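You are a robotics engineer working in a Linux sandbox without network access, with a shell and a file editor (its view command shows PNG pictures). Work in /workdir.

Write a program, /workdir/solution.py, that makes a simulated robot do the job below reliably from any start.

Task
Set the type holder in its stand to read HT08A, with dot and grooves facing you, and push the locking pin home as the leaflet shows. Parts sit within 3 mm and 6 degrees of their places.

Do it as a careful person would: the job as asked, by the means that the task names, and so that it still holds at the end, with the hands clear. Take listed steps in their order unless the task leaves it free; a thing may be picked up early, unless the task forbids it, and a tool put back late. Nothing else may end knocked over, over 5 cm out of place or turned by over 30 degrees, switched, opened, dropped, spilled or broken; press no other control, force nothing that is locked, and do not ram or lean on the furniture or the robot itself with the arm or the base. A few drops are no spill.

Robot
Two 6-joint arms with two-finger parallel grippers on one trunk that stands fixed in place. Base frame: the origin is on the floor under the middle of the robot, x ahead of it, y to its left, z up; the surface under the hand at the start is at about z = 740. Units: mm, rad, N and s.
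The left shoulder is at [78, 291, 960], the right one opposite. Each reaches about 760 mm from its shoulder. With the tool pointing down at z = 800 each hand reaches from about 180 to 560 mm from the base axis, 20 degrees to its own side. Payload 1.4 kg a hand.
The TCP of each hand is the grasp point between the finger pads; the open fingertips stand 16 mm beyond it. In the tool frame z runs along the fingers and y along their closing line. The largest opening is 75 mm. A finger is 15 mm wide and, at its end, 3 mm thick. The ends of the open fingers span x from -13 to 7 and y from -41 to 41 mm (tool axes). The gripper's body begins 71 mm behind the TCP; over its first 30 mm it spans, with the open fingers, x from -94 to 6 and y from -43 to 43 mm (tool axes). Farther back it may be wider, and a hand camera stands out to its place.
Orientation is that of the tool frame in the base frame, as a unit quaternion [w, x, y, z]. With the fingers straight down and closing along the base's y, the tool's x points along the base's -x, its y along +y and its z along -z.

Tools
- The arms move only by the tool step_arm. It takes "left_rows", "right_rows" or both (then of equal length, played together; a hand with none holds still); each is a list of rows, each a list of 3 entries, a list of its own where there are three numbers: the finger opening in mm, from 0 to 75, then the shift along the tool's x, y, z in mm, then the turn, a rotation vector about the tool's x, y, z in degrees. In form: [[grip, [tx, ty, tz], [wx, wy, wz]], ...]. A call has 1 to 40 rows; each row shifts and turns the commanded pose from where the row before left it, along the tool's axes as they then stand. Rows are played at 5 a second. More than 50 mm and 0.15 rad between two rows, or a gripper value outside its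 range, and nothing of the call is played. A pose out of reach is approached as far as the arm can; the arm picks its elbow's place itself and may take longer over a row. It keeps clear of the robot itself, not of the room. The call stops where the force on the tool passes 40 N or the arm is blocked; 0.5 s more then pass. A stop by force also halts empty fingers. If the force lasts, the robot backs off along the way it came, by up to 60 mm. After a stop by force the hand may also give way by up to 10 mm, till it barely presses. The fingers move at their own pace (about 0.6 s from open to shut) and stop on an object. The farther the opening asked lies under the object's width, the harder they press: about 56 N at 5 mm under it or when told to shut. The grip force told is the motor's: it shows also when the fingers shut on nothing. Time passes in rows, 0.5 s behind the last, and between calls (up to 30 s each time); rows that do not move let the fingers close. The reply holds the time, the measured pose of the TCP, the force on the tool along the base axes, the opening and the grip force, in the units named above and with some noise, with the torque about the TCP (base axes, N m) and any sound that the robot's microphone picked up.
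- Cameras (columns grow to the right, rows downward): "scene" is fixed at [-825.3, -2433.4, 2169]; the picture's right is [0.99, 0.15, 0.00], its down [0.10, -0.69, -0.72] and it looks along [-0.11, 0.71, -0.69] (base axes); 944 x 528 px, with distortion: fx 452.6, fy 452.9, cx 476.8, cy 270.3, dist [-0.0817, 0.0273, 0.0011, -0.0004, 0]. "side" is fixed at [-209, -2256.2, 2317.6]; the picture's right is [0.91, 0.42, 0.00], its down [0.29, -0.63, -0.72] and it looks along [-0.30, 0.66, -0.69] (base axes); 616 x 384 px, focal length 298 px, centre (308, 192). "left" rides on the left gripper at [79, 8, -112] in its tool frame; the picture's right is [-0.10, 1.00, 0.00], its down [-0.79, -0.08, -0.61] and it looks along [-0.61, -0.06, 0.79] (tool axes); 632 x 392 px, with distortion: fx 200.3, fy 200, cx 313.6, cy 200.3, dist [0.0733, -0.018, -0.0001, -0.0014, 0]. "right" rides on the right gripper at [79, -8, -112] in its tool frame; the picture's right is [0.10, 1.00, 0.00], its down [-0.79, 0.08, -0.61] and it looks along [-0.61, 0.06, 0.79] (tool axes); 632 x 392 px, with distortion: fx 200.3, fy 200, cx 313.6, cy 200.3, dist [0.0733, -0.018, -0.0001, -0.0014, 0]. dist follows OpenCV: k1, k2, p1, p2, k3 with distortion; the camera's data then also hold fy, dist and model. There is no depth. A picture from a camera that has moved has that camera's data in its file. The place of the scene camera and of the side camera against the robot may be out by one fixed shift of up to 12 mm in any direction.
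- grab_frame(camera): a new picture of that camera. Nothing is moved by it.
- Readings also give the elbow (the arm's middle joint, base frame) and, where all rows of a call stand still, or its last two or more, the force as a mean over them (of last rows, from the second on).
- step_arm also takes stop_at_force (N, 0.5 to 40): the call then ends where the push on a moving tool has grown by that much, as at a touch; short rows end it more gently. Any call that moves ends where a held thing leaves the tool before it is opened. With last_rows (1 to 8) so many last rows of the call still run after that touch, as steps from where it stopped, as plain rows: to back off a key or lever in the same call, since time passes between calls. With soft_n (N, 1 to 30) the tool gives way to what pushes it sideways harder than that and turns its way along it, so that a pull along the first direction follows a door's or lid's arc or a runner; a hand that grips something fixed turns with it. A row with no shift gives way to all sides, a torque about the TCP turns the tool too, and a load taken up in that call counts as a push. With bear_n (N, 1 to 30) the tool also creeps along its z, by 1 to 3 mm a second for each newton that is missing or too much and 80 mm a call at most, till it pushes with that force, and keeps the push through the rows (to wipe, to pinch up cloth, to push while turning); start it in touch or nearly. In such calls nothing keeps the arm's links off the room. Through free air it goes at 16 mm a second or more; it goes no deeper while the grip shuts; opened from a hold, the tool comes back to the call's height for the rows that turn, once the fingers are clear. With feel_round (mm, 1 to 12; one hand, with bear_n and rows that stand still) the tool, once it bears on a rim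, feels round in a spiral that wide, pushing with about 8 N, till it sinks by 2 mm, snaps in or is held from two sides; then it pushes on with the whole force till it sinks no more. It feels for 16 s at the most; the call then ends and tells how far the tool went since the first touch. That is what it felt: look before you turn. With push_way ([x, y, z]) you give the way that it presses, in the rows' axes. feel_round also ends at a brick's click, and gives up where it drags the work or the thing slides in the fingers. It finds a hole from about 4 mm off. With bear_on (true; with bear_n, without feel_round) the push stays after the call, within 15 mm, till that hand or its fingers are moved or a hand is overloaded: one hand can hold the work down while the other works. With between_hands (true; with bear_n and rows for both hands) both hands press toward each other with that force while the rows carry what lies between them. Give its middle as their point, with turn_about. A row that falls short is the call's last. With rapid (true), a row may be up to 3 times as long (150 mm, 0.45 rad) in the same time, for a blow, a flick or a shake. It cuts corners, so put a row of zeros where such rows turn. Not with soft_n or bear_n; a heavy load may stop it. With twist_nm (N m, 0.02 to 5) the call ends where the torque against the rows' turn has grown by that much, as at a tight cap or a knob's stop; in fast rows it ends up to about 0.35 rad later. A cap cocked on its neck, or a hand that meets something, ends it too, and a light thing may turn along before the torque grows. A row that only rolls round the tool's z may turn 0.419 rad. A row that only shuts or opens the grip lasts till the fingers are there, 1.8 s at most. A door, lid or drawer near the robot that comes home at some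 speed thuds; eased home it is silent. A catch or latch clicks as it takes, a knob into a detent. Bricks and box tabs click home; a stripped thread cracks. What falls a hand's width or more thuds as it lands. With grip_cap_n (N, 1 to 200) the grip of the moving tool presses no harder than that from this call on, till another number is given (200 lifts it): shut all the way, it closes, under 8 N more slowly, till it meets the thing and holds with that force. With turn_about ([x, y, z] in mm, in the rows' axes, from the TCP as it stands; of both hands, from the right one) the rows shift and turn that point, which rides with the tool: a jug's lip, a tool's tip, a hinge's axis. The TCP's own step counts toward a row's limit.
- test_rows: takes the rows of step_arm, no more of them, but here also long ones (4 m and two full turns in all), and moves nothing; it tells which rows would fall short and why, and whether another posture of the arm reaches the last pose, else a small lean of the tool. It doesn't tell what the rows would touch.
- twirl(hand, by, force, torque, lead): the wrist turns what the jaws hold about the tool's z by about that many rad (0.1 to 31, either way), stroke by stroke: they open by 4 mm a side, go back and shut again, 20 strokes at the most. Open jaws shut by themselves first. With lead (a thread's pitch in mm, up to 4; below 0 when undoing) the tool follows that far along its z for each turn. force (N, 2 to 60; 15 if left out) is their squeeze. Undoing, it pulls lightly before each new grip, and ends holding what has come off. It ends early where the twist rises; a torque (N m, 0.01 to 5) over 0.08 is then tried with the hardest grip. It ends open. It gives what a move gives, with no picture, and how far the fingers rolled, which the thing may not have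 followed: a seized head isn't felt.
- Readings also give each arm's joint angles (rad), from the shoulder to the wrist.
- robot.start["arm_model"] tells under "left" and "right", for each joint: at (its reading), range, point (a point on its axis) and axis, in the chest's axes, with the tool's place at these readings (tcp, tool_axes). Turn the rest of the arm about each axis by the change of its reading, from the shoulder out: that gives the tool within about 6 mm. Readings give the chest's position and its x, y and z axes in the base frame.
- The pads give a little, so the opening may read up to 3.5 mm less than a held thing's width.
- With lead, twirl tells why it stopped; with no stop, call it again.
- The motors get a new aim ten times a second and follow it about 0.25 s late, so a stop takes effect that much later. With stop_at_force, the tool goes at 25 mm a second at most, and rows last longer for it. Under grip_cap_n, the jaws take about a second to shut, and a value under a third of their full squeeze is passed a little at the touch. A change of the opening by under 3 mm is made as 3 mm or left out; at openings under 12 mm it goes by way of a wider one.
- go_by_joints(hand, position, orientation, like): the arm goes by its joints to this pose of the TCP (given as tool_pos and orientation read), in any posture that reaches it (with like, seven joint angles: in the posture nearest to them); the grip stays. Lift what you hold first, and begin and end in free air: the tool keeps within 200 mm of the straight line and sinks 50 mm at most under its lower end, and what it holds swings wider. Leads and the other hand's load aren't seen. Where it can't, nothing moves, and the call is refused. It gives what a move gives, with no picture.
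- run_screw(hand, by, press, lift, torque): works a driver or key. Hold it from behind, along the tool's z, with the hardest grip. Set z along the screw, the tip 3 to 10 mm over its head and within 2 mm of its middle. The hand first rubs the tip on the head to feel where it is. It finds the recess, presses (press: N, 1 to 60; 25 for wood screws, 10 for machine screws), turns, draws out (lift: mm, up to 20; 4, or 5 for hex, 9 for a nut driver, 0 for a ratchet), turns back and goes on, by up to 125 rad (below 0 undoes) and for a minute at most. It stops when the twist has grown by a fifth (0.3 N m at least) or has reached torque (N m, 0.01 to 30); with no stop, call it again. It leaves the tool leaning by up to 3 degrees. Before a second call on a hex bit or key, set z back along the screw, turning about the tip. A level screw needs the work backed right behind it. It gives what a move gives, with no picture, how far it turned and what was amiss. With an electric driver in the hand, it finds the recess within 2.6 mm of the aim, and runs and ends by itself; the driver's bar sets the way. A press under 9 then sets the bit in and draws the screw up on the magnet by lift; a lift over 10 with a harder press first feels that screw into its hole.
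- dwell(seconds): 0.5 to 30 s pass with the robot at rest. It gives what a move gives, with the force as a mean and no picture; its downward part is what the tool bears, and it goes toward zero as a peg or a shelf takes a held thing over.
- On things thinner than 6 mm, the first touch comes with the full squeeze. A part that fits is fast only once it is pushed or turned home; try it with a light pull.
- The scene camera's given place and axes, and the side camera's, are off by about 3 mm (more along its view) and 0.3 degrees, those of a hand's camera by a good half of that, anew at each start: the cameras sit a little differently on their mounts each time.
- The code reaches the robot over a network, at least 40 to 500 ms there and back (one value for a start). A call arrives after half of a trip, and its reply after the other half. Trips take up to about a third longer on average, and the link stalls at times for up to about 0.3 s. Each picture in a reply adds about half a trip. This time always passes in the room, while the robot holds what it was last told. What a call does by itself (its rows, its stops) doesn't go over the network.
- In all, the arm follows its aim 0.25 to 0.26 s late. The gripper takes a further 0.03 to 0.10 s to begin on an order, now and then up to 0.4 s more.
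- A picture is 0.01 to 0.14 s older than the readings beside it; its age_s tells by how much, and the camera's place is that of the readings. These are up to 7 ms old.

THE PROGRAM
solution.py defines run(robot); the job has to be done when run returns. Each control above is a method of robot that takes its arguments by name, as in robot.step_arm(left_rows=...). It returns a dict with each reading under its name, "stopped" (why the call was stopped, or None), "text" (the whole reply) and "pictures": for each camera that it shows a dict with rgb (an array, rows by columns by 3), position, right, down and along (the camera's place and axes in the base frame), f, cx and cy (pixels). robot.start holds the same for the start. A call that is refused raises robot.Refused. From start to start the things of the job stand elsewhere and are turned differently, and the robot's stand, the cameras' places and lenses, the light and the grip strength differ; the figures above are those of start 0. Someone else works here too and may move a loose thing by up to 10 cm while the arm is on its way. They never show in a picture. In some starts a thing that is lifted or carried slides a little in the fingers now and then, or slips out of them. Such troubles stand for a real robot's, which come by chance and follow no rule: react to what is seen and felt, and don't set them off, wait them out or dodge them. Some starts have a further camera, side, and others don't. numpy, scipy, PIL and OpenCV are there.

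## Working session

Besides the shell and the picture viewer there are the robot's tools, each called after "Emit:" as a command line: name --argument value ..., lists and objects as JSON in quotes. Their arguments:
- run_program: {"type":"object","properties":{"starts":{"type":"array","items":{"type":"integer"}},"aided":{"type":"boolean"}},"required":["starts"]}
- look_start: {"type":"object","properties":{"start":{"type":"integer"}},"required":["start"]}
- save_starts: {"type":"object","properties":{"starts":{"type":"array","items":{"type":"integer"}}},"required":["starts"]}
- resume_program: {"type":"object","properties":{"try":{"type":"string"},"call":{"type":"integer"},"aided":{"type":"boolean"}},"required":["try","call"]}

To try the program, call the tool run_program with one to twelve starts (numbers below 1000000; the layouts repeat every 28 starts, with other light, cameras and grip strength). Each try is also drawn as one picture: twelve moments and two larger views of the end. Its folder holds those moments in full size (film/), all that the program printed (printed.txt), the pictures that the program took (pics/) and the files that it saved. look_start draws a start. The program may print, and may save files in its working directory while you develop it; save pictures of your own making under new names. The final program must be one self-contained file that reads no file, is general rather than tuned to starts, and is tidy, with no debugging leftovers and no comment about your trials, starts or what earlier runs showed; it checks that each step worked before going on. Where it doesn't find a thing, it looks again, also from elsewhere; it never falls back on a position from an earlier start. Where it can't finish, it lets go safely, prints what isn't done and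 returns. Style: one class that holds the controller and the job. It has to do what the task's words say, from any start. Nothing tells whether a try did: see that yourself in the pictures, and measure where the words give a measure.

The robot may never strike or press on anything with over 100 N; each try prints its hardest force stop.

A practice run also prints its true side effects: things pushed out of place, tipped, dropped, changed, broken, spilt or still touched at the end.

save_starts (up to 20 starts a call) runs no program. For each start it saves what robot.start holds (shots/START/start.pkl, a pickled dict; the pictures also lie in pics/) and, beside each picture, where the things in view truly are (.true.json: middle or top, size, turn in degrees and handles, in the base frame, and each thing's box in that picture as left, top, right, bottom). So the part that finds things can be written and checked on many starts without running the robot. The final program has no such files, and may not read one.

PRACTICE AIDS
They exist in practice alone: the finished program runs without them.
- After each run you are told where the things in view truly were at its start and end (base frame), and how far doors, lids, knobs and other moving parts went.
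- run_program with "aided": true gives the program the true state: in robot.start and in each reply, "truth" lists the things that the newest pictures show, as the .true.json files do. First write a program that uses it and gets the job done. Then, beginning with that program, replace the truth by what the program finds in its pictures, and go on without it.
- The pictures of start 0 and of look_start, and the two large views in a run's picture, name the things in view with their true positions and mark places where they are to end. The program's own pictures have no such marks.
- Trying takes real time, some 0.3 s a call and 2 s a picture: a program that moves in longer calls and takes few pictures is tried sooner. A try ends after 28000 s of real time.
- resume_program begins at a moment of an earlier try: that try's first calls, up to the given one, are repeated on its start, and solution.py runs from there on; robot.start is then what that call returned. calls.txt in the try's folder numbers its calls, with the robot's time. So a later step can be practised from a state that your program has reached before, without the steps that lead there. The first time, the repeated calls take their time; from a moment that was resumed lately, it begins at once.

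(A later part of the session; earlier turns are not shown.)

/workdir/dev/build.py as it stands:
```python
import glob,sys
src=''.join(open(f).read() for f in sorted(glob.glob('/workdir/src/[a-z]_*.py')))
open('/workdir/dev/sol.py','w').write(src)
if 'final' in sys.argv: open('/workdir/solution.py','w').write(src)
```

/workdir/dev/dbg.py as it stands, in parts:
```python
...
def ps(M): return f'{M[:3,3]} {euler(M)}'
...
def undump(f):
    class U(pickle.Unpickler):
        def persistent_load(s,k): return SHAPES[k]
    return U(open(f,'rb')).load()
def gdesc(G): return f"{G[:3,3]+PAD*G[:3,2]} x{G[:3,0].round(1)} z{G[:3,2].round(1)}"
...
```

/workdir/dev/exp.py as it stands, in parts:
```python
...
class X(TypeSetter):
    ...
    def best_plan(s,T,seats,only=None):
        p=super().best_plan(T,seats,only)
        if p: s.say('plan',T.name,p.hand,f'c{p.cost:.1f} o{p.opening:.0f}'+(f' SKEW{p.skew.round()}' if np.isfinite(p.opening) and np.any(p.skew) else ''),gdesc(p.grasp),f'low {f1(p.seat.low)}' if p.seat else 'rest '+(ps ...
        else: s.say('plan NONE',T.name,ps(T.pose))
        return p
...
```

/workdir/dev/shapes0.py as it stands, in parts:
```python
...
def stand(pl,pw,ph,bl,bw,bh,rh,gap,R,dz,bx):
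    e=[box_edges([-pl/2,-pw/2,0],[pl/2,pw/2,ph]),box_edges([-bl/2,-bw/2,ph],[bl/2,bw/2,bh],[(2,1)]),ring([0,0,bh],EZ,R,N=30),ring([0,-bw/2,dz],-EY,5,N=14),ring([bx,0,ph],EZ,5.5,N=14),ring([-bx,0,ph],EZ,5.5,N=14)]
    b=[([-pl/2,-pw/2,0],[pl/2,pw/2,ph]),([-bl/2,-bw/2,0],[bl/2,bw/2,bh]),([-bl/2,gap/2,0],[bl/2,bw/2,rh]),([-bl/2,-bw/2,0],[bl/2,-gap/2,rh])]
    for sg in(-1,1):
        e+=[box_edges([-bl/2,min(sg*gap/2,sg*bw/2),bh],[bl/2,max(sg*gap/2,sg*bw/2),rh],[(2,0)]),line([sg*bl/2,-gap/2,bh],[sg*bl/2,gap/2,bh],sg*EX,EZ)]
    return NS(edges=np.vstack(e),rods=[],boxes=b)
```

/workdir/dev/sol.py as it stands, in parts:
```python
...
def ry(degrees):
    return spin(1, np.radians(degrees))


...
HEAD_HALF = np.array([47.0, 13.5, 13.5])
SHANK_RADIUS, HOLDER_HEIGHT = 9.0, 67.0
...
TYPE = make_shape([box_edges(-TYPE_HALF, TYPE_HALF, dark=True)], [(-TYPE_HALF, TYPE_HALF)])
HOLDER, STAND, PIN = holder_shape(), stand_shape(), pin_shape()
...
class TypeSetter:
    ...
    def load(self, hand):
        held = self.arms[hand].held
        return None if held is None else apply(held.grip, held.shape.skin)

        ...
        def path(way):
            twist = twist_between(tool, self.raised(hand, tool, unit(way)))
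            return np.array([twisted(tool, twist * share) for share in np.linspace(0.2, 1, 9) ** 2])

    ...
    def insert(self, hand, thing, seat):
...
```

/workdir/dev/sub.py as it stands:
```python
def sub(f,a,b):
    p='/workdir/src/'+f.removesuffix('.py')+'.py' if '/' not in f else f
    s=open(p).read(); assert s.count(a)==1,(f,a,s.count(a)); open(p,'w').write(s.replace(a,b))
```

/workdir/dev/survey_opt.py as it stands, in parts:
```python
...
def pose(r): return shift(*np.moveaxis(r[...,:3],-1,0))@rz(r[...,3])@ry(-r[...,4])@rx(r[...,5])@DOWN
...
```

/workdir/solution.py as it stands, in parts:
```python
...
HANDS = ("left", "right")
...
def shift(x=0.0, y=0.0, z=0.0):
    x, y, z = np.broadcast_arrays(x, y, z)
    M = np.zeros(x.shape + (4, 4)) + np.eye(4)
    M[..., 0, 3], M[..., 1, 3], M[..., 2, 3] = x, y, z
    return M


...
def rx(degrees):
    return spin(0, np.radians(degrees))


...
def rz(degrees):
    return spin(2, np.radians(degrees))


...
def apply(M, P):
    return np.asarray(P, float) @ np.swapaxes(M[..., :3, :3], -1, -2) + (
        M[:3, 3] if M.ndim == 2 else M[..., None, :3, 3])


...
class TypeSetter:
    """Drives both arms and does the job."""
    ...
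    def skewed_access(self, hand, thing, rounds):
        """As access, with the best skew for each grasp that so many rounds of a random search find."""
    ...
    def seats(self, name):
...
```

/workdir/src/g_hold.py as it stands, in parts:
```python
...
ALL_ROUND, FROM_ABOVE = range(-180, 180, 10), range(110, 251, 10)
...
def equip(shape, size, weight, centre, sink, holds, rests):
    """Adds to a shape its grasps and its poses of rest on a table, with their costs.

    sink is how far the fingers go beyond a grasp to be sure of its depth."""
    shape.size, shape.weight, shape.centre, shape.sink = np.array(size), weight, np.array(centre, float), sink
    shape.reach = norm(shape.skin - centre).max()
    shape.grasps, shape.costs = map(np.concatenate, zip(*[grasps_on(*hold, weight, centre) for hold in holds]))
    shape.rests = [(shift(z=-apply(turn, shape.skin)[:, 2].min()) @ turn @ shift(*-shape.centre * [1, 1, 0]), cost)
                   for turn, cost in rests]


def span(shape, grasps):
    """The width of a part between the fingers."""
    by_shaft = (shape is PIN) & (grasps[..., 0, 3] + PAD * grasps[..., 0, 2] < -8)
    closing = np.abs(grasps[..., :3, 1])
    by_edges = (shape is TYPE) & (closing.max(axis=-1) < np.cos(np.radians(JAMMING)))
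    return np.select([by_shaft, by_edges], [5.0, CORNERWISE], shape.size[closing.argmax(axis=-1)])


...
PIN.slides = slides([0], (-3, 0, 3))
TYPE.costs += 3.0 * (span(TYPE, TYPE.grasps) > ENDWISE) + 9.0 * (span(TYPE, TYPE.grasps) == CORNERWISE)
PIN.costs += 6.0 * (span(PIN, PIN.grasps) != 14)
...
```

View /workdir/pics/m.png

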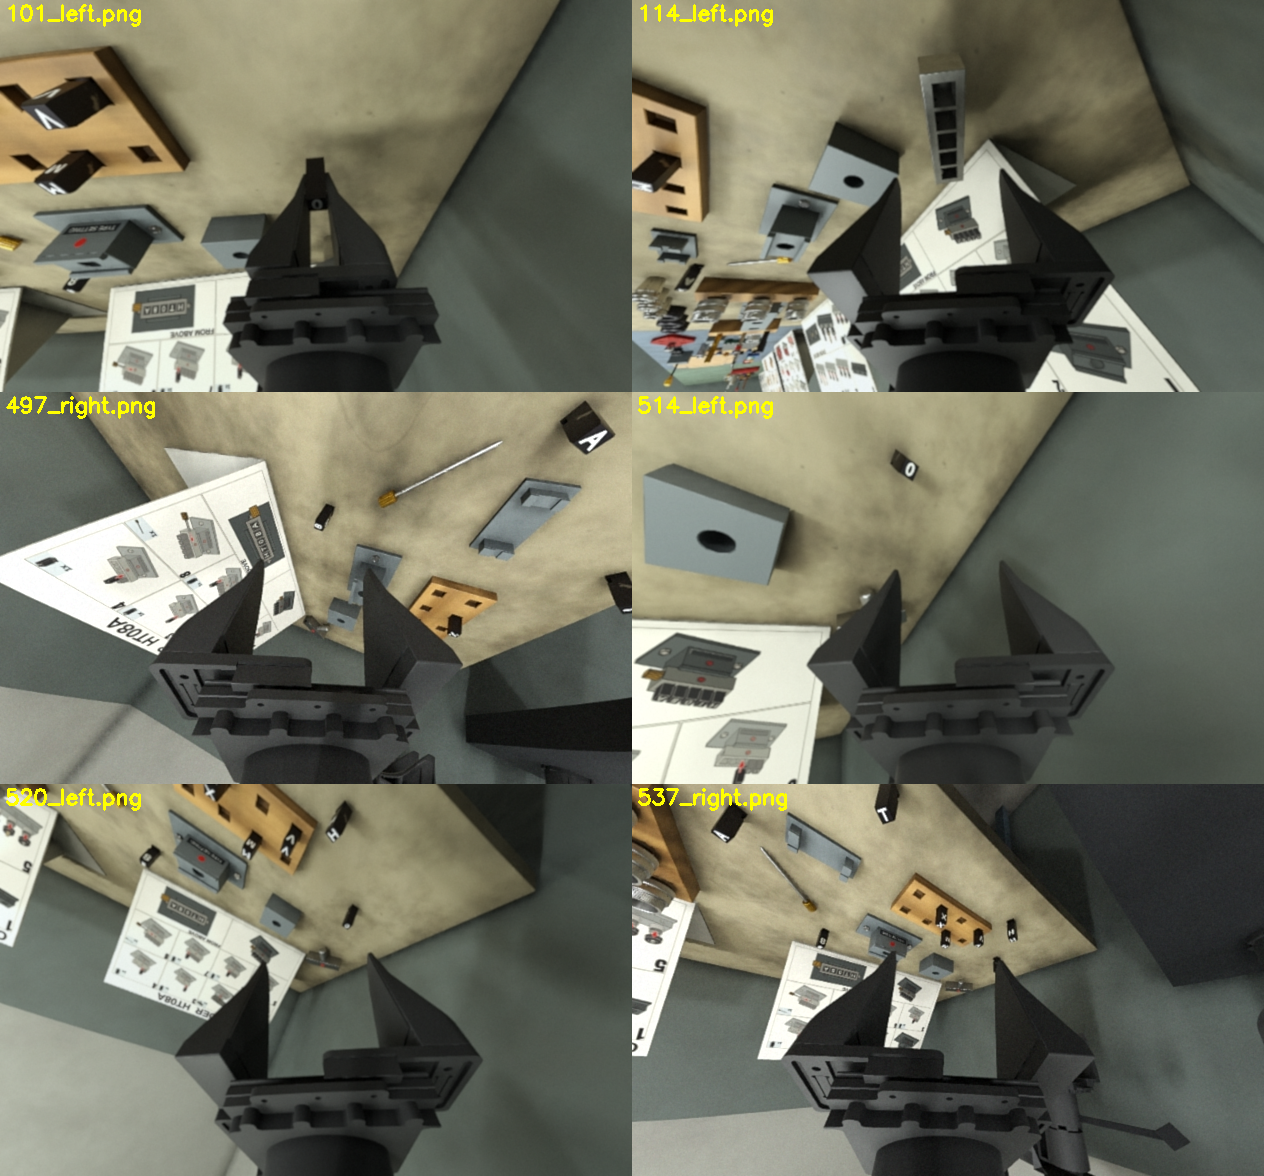

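```bash
cd /workdir && grep -n "HOLDER = \|HEAD_HALF\|HOLDER\.\(boxes\|hiding\)\|SHANK" src/d_shape.py src/c_hand.py src/g_hold.py | head -12; sed -n '/^def map_room/,/^def vote/p' src/e_room.py | head -60; python3 - <<'E'
import cv2,numpy as np,glob,json,os
d='runs/132_start128/pics/'
ims=[]
for n in ('133_left','135_left','138_left','141_left','143_left','179_left'):
    J=json.load(open(d+n+'.json')); v=np.array([613,346,753])-J['position']; R=np.array([J['right'],J['down'],J['along']]); p=R@v
    u=cv2.projectPoints(p[None],np.zeros(3),np.zeros(3),np.array([[J['f'],0,J['cx']],[0,J['fy'],J['cy']],[0,0,1]]),np.array(J['dist'],float))[0][0,0]
    im=cv2.warpAffine(cv2.imread(d+n+'.png'),np.array([[2.2,0,200-2.2*u[0]],[0,2.2,160-2.2*u[1]]]),(400,320),flags=cv2.INTER_CUBIC); cv2.putText(im,n,(5,20),0,0.7,(0,255,255),2); ims.append(im); print(n,J['position'])
cv2.imwrite('pics/m.png',np.vstack([np.hstack(ims[i:i+3]) for i in range(0,len(ims),3)]))
E
```

```text
src/d_shape.py:8:HEAD_HALF = np.array([47.0, 13.5, 13.5])
src/d_shape.py:9:SHANK_RADIUS, HOLDER_HEIGHT = 9.0, 67.0
src/d_shape.py:69:    head = (-HEAD_HALF - [0, 0, 13.5], HEAD_HALF - [0, 0, 13.5])
src/d_shape.py:76:                      [((0, 0, -62), (0, 0, -29), SHANK_RADIUS, 0)], hiding=1)
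src/g_hold.py:63:equip(HOLDER, 2 * HEAD_HALF, 4.6, (0, 0, -21), 1.0,
src/g_hold.py:64:      [(HOLDER.boxes[0], rz((0, 180)), (-30, -15, 0, 15, 30), (-5, 0, 4), ALL_ROUND),
src/g_hold.py:65:       (HOLDER.boxes[0], rx((-90, 90)), (-36, -28, -20, 20, 28, 36), (-6, 0, 6), ALL_ROUND)],
src/g_hold.py:86:    return [Record(hole=stand @ shift(z=SEAT), foot=shift(z=-HOLDER_HEIGHT), low=SHANK_RADIUS * way, depth=39.0,
def map_room(views, things, stand):
    """What is in the way besides the known things: low clutter, the leaflets and the wall."""
    solid, extent = hull(vote(views, things))
    filled = (solid > 0.83) | inside_things(things, 0)
    layers = np.argmax(np.pad(np.cumsum(np.where(filled, 1, -1.5), axis=2), ((0, 0), (0, 0), (1, 0))), axis=2)
    x, y = COLUMNS[..., 0], COLUMNS[..., 1]
    free = extent & (layers < 3)
    wall = np.median(np.max(y * free, axis=1)[free.any(axis=1)])
    front = np.median(x[free.argmax(axis=0), 0][free.any(axis=0)])
    before_table = (np.cumsum(free, axis=0) == 0) & (x < front + 25)
    layers[before_table | (y > wall - 12) | inside_things(things, 6).any(axis=2)] = 0
    unseen_top, behind_stand = layers == GRID[2], x > stand.pose[0, 3] + 90
    leaflets = 3 + LEAFLET_SLOPE * np.cumsum(unseen_top & behind_stand, axis=0)
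    least = np.where(behind_stand & (y > stand.pose[1, 3] - 240), 0, GRID[2] + 3)
    layers = np.where(unseen_top, np.maximum(leaflets, least), layers)
    return clear_room(Record(layers=layers, wall=wall, front=front, table=erode(extent & ~before_table, 3) > 0), ())


def clear_room(room, things):
    """Takes out of the map what has turned out to be these things."""
    room.layers = ndimage.grey_opening(room.layers * ~inside_things(things, 8).any(axis=2), 2)
    distance = CELL * (ndimage.distance_transform_edt(np.arange(52) >= room.layers[..., None]) - 0.5)
    room.distance = distance.astype(np.float32)
    return room


def room_distance(room, P):
    """The table, being flat and at a known height, counts as 3 mm lower."""
    return np.minimum(at_voxels(room.distance, P, 1), np.minimum(P[..., 2] - TABLE + 3, room.wall - P[..., 1]))


# ---------------------------------------------------------------- searching for the parts

def edge_score(edges, poses, views, level, others=()):
    """How well the edges lie on those of the pictures at each pose."""
    poses, edges = poses.astype(np.float32), edges.astype(np.float32)
    total, count = np.zeros(len(poses)), np.zeros(len(poses))
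    for view in views:
        near = np.flatnonzero(np.all(np.abs(project(view, poses[:, :3, 3]) / view.lens.size - 0.5) < 0.6, axis=1)
                              & (norm(poses[:, :3, 3] - view.pose[:3, 3]) < 450))
        if len(near):
            seen = inv(view.pose).astype(np.float32) @ poses[near]
            uv = to_pixels(view.lens, apply(seen, edges[:, 0]))
            along = doubled(to_pixels(view.lens, apply(seen, edges[:, 0] + edges[:, 1])) - uv)
            shown = facing(edges, -np.einsum("nji,nj->ni", seen[:, :3, :3], seen[:, :3, 3])) * lookup(view.clear, uv)
            if others:
                shown *= ~hidden(view, apply(poses[near], edges[:, 0]), others)
            total[near] += np.sum(np.sum(sample(view.fields[level], uv) * along, axis=2) * shown, axis=1)
            count[near] += shown.sum(axis=1)
    return total / (count + 0.4 * len(edges))


def distinct(poses, scores, count, reach, gap):
    """The best poses that differ by gap at the points in reach."""
    order = np.argsort(-scores)[:200 * count]
    marks, kept = apply(poses[order], reach).reshape(len(order), -1), []
    open_ = np.ones(len(order), bool)
    while open_.any() and len(kept) < count:
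        kept.append(open_.argmax())
        open_ &= norm(marks - marks[kept[-1]]) > gap
133_left [625.0, 221.6, 998.3]
135_left [587.3, 298.9, 1018.7]
138_left [484.6, 351.4, 991.6]
141_left [510.5, 187.6, 974.8]
143_left [625.0, 220.6, 998.8]
179_left [493.9, 346.6, 1022.2]
```

View /workdir/pics/m.png

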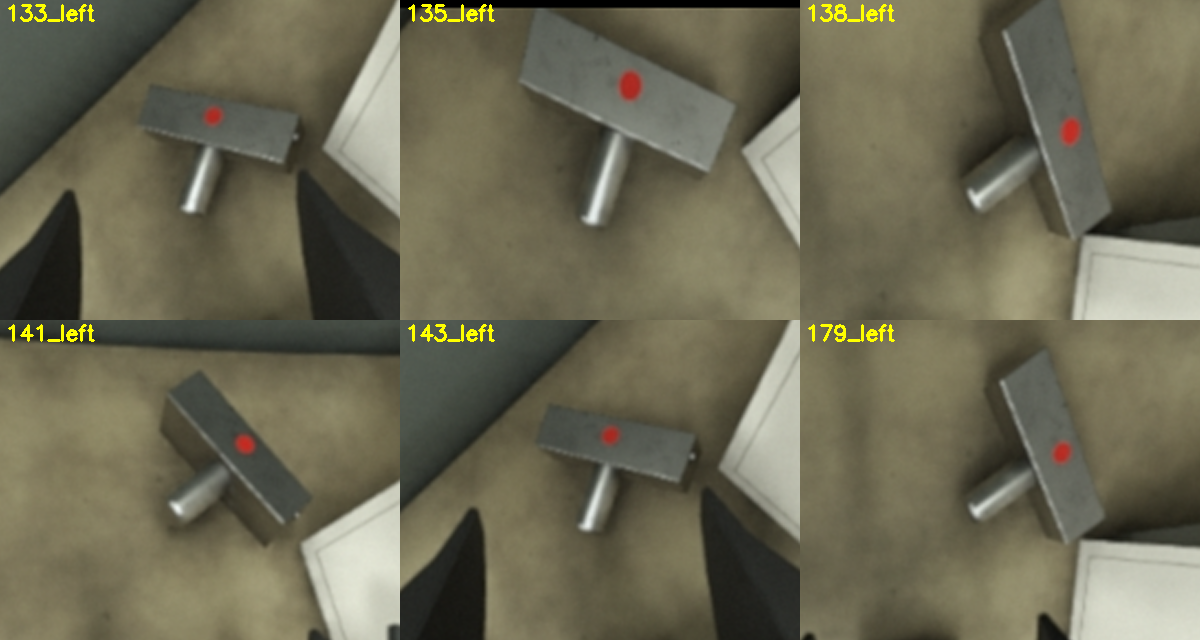

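```bash
cd /workdir && cp dev/loader.py solution.py && grep -n "\.size\b" src/*.py | grep -v lens | cut -c1-170; sed -n 66,80p src/d_shape.py; sed -n 141,165p src/g_hold.py; cat > dev/tmp1.py <<'E'
from dbg import *
import exp
from exp import X
j=undump('dev/ck/run/72_110.8.pkl'); j.taken=[]
print('wall',j.room.wall,'front',j.room.front,ps(j.stand.pose))
T=j.parts['holder']; print(ps(T.pose))
off=T.pose[:3,3]-[584,310,807]; print(off)
R=rz(-57-90+180)@rz(90)@rx(-90)
for yaw in (-57,123):
    M=rz(yaw)@rx(-90); c=apply(M,[0,0,-33.5]); M=shift(*(np.array([613,346,753.5])+off*[1,1,0]-c))@M
    if M[0,2]>0: break
print(ps(M),M[:3,2]); T.pose=M
t0=time.time()
for rounds in (0,12):
  for h in HANDS:
    c,o,s=j.skewed_access(h,T,rounds); k=np.argmin(c+T.shape.costs); print(rounds,h,c[k],T.shape.costs[k],o[k],s[k],exp.gdesc(T.shape.grasps[k]),np.isfinite(c).sum())
p=TypeSetter.best_plan(j,T,j.seats('holder'),None); print(p and (p.hand,p.cost,exp.gdesc(p.grasp),p.skew,p.seat is None and ps(p.rest)),time.time()-t0)
E
python3 dev/tmp1.py
```

```text
src/g_hold.py:43:    shape.size, shape.weight, shape.centre, shape.sink = np.array(size), weight, np.array(centre, float), sink
src/g_hold.py:55:    return np.select([by_shaft, by_edges], [5.0, CORNERWISE], shape.size[closing.argmax(axis=-1)])
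src/p_plan.py:65:        costs[span(thing.shape, grasps) != thing.shape.size[1]] = np.inf
src/p_plan.py:67:        room = np.min([[self.clearance(hand, stage @ grasps[some], thing.shape.size[1] + play, apart=[thing])


def holder_shape():
    head = (-HEAD_HALF - [0, 0, 13.5], HEAD_HALF - [0, 0, 13.5])
    edges = [box_edges(*head, gap=3.5), ring([0, -13.5, -11], -EY, 5), ring(PIN_HOLE, EX, 4)]
    for slot in range(-2, 3):
        for out in (EX, EY, -EX, -EY):
            middle, half = slot * SLOT_PITCH * EX + SLOT_HALF * out, SLOT_HALF * np.cross(EZ, out)
            edges.append(edge(middle - half, middle + half, EZ, EZ, -out, 3.5))
    return make_shape(edges, [head, ((-9, -9, -HOLDER_HEIGHT), (9, 9, -27))],
                      [((0, 0, -62), (0, 0, -29), SHANK_RADIUS, 0)], hiding=1)


def stand_shape():
    plate, body = ((-61.5, -36.5, 0), (61.5, 36.5, PLATE)), ((-34, -21.5, PLATE), (34, 21.5, SEAT))
def cheapest_chain(start, efforts, prices, weak, finish):
    """The costs of the best way over one to three rests, and those rests.

    Costs are by hand and grasp: start to pick the part up, efforts to reach it at each rest, weak for the hold and
    finish to seat it. Without finish the way ends at its first rest."""
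    onward, worth = finish, prices
    for _ in range(0 if finish is None else 3):
        worth = prices + REGRASP + np.min(efforts + (weak + onward), axis=(1, 2))
        onward = np.minimum(finish, np.min(efforts + worth[:, None, None], axis=0))
    chain = [np.argmin(np.min(start + efforts, axis=(1, 2)) + worth)]
    while finish is not None and len(chain) < 3:
        side, k = np.unravel_index(np.argmin(efforts[chain[-1]] + weak + onward), finish.shape)
        if finish[side, k] <= onward[side, k]:
            break
        chain.append(np.argmin(efforts[:, side, k] + worth))
    return start + efforts[chain[0]] + worth[chain[0]], chain


def title(name):
    return f"type {name}" if len(name) == 1 else name
wall 424.0 front 248.0 [512.1   44.54 740.29] [  0.06   0.22 -90.17]
[578.79 304.93 806.29] [  0.55   0.2  -47.99]
[-5.21 -5.07 -0.71]
[635.88 359.17 753.5 ] [-90.   0. -57.] [0.84 0.54 0.  ]
0 left inf 3.319802028200528 0.0 [0. 0. 0.] [-30.    0.  -18.5] x[-1.  0.  0.] z[-0.  0. -1.] 0
0 right inf 3.319802028200528 0.0 [0. 0. 0.] [-30.    0.  -18.5] x[-1.  0.  0.] z[-0.  0. -1.] 0
12 left 11.94489652402363 5.0383794728221165 67.0 [-28.    17.46  -1.71] [-28.   -6.  -13.5] x[0.8 0.6 0. ] z[-0.6  0.8  0. ] 1
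12 right inf 3.319802028200528 0.0 [0. 0. 0.] [-30.    0.  -18.5] x[-1.  0.  0.] z[-0.  0. -1.] 0
None 2.7653372287750244
```

```bash
cd /workdir && cp -r src /tmp/src_v3 && python3 - <<'E'
import sys
sys.path.insert(0,'dev')
from sub import sub
f='src/g_hold.py'
sub(f,'''equip(HOLDER, 2 * HEAD_HALF, 4.6, (0, 0, -21), 1.0,''','''equip(HOLDER, (2 * SHANK_RADIUS, *2 * HEAD_HALF[1:]), 4.6, (0, 0, -21), 1.0,''')
sub(f,'''(-6, 0, 6), ALL_ROUND)],
      [(rx(0), 0.5), (ry(90), 1), (ry(-90), 1)])''','''(-6, 0, 6), ALL_ROUND),
       (HOLDER.boxes[1], rz((-90, 90)), (-2, 2), (-8, 0, 6), ALL_ROUND)],
      [(rx(0), 0.5), (ry(90), 1), (ry(-90), 1), (rx(90), 3), (rx(-90), 3)])''')
sub(f,'''    sink is how far the fingers go beyond a grasp to be sure of its depth."""''','''    size is its width between fingers that close along x, y or z; sink is how far they go beyond a grasp to be sure
    of its depth."""''')
sub(f,'''TYPE.costs += ''','''HOLDER.costs += 6.0 * (span(HOLDER, HOLDER.grasps) == 2 * SHANK_RADIUS)
TYPE.costs += ''')
E
python3 dev/build.py; grep -n "def undump" -B12 -A10 dev/dbg.py | head -40; python3 dev/tmp1.py
```

```text
83-
84-def stocked(s,fresh=False):
85-    f=f'/workdir/dev/ck/stock{s}.pkl'
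86-    if fresh or not os.path.exists(f):
87-        j,V=dataset(s); j.survey=lambda: V; j.calibrate=lambda v: None; t=time.time(); j.take_stock(); print('stock',round(time.time()-t,1))
88-        del j.survey,j.calibrate,j.views,j.L; j.robot=None; j.reply={k:v for k,v in j.reply.items() if k!='pictures'}; dump(j,f)
89-    return undump(f)
90-SHAPES=dict(TYPE=TYPE,HOLDER=HOLDER,STAND=STAND,PIN=PIN,TYPE_BLOCK=TYPE_BLOCK,HOLDER_BLOCK=HOLDER_BLOCK)
91-def dump(o,f):
92-    class P(pickle.Pickler):
93-        def persistent_id(s,x): return next((k for k,v in SHAPES.items() if v is x),None)
94-    with open(f,'wb') as h: P(h).dump(o)
95:def undump(f):
96-    class U(pickle.Unpickler):
97-        def persistent_load(s,k): return SHAPES[k]
98-    return U(open(f,'rb')).load()
99-def gdesc(G): return f"{G[:3,3]+PAD*G[:3,2]} x{G[:3,0].round(1)} z{G[:3,2].round(1)}"
100-def ckpt(s,t=None):
101-    F=glob.glob(f'/workdir/dev/ck/run/{s}_*.pkl'); f=max(F,key=os.path.getmtime) if t is None else max([f for f in F if abs(float(f.split('_')[-1][:-4])-t)<1],key=os.path.getmtime)
102-    import exp; j=undump(f); j.__class__=TypeSetter; j.__dict__.setdefault('shifted',[]); j.__dict__.setdefault('rested',[]); j.surveys=j.surveys if isinstance(j.surveys,list) else []
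103-    for a in j.arms.values(): a.errors=np.r_[a.errors,np.zeros(30-len(a.errors))]
104-    return j
105-def why(j,T):
wall 424.0 front 248.0 [512.1   44.54 740.29] [  0.06   0.22 -90.17]
[578.79 304.93 806.29] [  0.55   0.2  -47.99]
[-5.21 -5.07 -0.71]
[635.88 359.17 753.5 ] [-90.   0. -57.] [0.84 0.54 0.  ]
0 left 1.5890074145311357 9.665674891504537 34.0 [0. 0. 0.] [  0.   2. -41.] x[ 0.   0.5 -0.9] z[0.  0.9 0.5] 19
0 right inf 3.319802028200528 0.0 [0. 0. 0.] [-30.    0.  -18.5] x[-1.  0.  0.] z[-0.  0. -1.] 0
12 left 1.5890074145311357 9.665674891504537 34.0 [0. 0. 0.] [  0.   2. -41.] x[ 0.   0.5 -0.9] z[0.  0.9 0.5] 19
12 right inf 3.319802028200528 0.0 [0. 0. 0.] [-30.    0.  -18.5] x[-1.  0.  0.] z[-0.  0. -1.] 0
('left', np.float64(54.247548988704324), '[  0.   2. -47.] x[ 0.   0.3 -0.9] z[0.  0.9 0.3]', array([ 0., -0.,  0.]), '[360.  320.  753.5] [-90.   0. -45.]') 5.972498178482056
```

```bash
cd /workdir && ls && ls dev && wc -l solution.py dev/final_v3.py dev/sol.py && diff -r /tmp/src_v3 src
```

```text
E
L
S
dev
mont.py
pics
runs
shots
solution.py
src
start0
summ.py
__pycache__
ba0.py
base.py
bench.py
bench_types.py
build.py
cal.py
ck
dbg.py
drops.py
ed.py
ed2.py
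edge.py
endpics.py
err11.pkl
exp.py
final_v1.py
final_v2.py
final_v3.py
gr.py
ins.py
kin.py
leads.py
lint.py
loader.py
mem.py
par11.pkl
plot.py
rect.py
shapes0.py
shots.py
show.py
sol.py
sub.py
survey_opt.py
t5.py
t6.py
t7.py
t8.py
tmp1.py
tmp2.py
tmp3.py
tmp4.py
tmp5.py
todo.py
trunk.pkl
vis0.py
xb.py
xi.py
     3 solution.py
  2598 dev/final_v3.py
  2601 dev/sol.py
  5202 total
diff -r /tmp/src_v3/g_hold.py src/g_hold.py
42c42,43
<     sink is how far the fingers go beyond a grasp to be sure of its depth."""
---
>     size is its width between fingers that close along x, y or z; sink is how far they go beyond a grasp to be sure
>     of its depth."""
63c64
< equip(HOLDER, 2 * HEAD_HALF, 4.6, (0, 0, -21), 1.0,
---
> equip(HOLDER, (2 * SHANK_RADIUS, *2 * HEAD_HALF[1:]), 4.6, (0, 0, -21), 1.0,
65,66c66,68
<        (HOLDER.boxes[0], rx((-90, 90)), (-36, -28, -20, 20, 28, 36), (-6, 0, 6), ALL_ROUND)],
<       [(rx(0), 0.5), (ry(90), 1), (ry(-90), 1)])
---
>        (HOLDER.boxes[0], rx((-90, 90)), (-36, -28, -20, 20, 28, 36), (-6, 0, 6), ALL_ROUND),
>        (HOLDER.boxes[1], rz((-90, 90)), (-2, 2), (-8, 0, 6), ALL_ROUND)],
>       [(rx(0), 0.5), (ry(90), 1), (ry(-90), 1), (rx(90), 3), (rx(-90), 3)])
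74a77
> HOLDER.costs += 6.0 * (span(HOLDER, HOLDER.grasps) == 2 * SHANK_RADIUS)
```

```bash
cd /workdir && grep -n "def " src/m_ctrl.py && grep -n "RIM" src/*.py
```

```text
33:def other_hand(hand):
40:    def __init__(self, robot):
59:    def note(self, reply):
68:    def frames(self, hand):
74:    def tool(self, hand):
77:    def motor_angles(self, hand, pose):
83:    def opening(self, hand):
86:    def holding(self, thing):
89:    def clear_pixels(self, hand, view):
96:    def look(self, hand):
115:    def others(self, *apart):
119:    def distance(self, P, apart=()):
132:    def body(self, hand, poses, opening, load):
140:    def clearance(self, hand, poses, opening=None, load=None, apart=()):
148:    def arm_gap(self, hand, poses, parked=False):
164:    def freedom(self, hand, poses):
167:    def load(self, hand):
171:    def joint_line(self, hand, A, B, stride=32.0):
180:    def route(self, hand, goal, margin):
187:        def free(A, B):
196:        def above(M):
212:    def rows(self, hand, aims):
225:    def play(self, hand, aims):
230:    def check_arrival(self, hand, reply):
239:    def renew_aim(self, hand):
249:    def give(self, hand, q, force=np.zeros(3), at=np.zeros(3)):
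256:    def follow(self, hand, poses, force=np.zeros(3), at=np.zeros(3), hold=2):
269:    def straight(self, hand, pose, stride=12.0, **options):
274:    def settle(self, hand, pose, within=0.9, at=np.zeros(3)):
287:    def touch_down(self, hand, tool, way, depths, short):
296:    def relax(self, hand):
300:    def travel(self, hand, goal, margin=15):
316:    def give_way(self, hand, poses):
321:    def move(self, hand, goal, further=()):
330:    def park(self, hand, far=False):
336:    def raised(self, hand, tool, way=EZ):
342:    def draw_in(self, hand):
355:    def rise(self, hand):
357:        def path(way):
372:    def set_grip(self, hand, opening):
src/m_ctrl.py:14:RIM = 100.0  # parts are kept this far from the table's front rim where that can be done
src/m_ctrl.py:345:        steps = np.arange(0, self.room.front + RIM - apply(arm.held.pose, arm.held.shape.centre)[0], 11)
src/m_ctrl.py:366:        most = np.clip((self.room.front + RIM - x.min()) / (CRUISE - TABLE), least, 1)
src/p_plan.py:84:                 + np.maximum(self.room.front + RIM - spots[:, 0], 0) / 25
```

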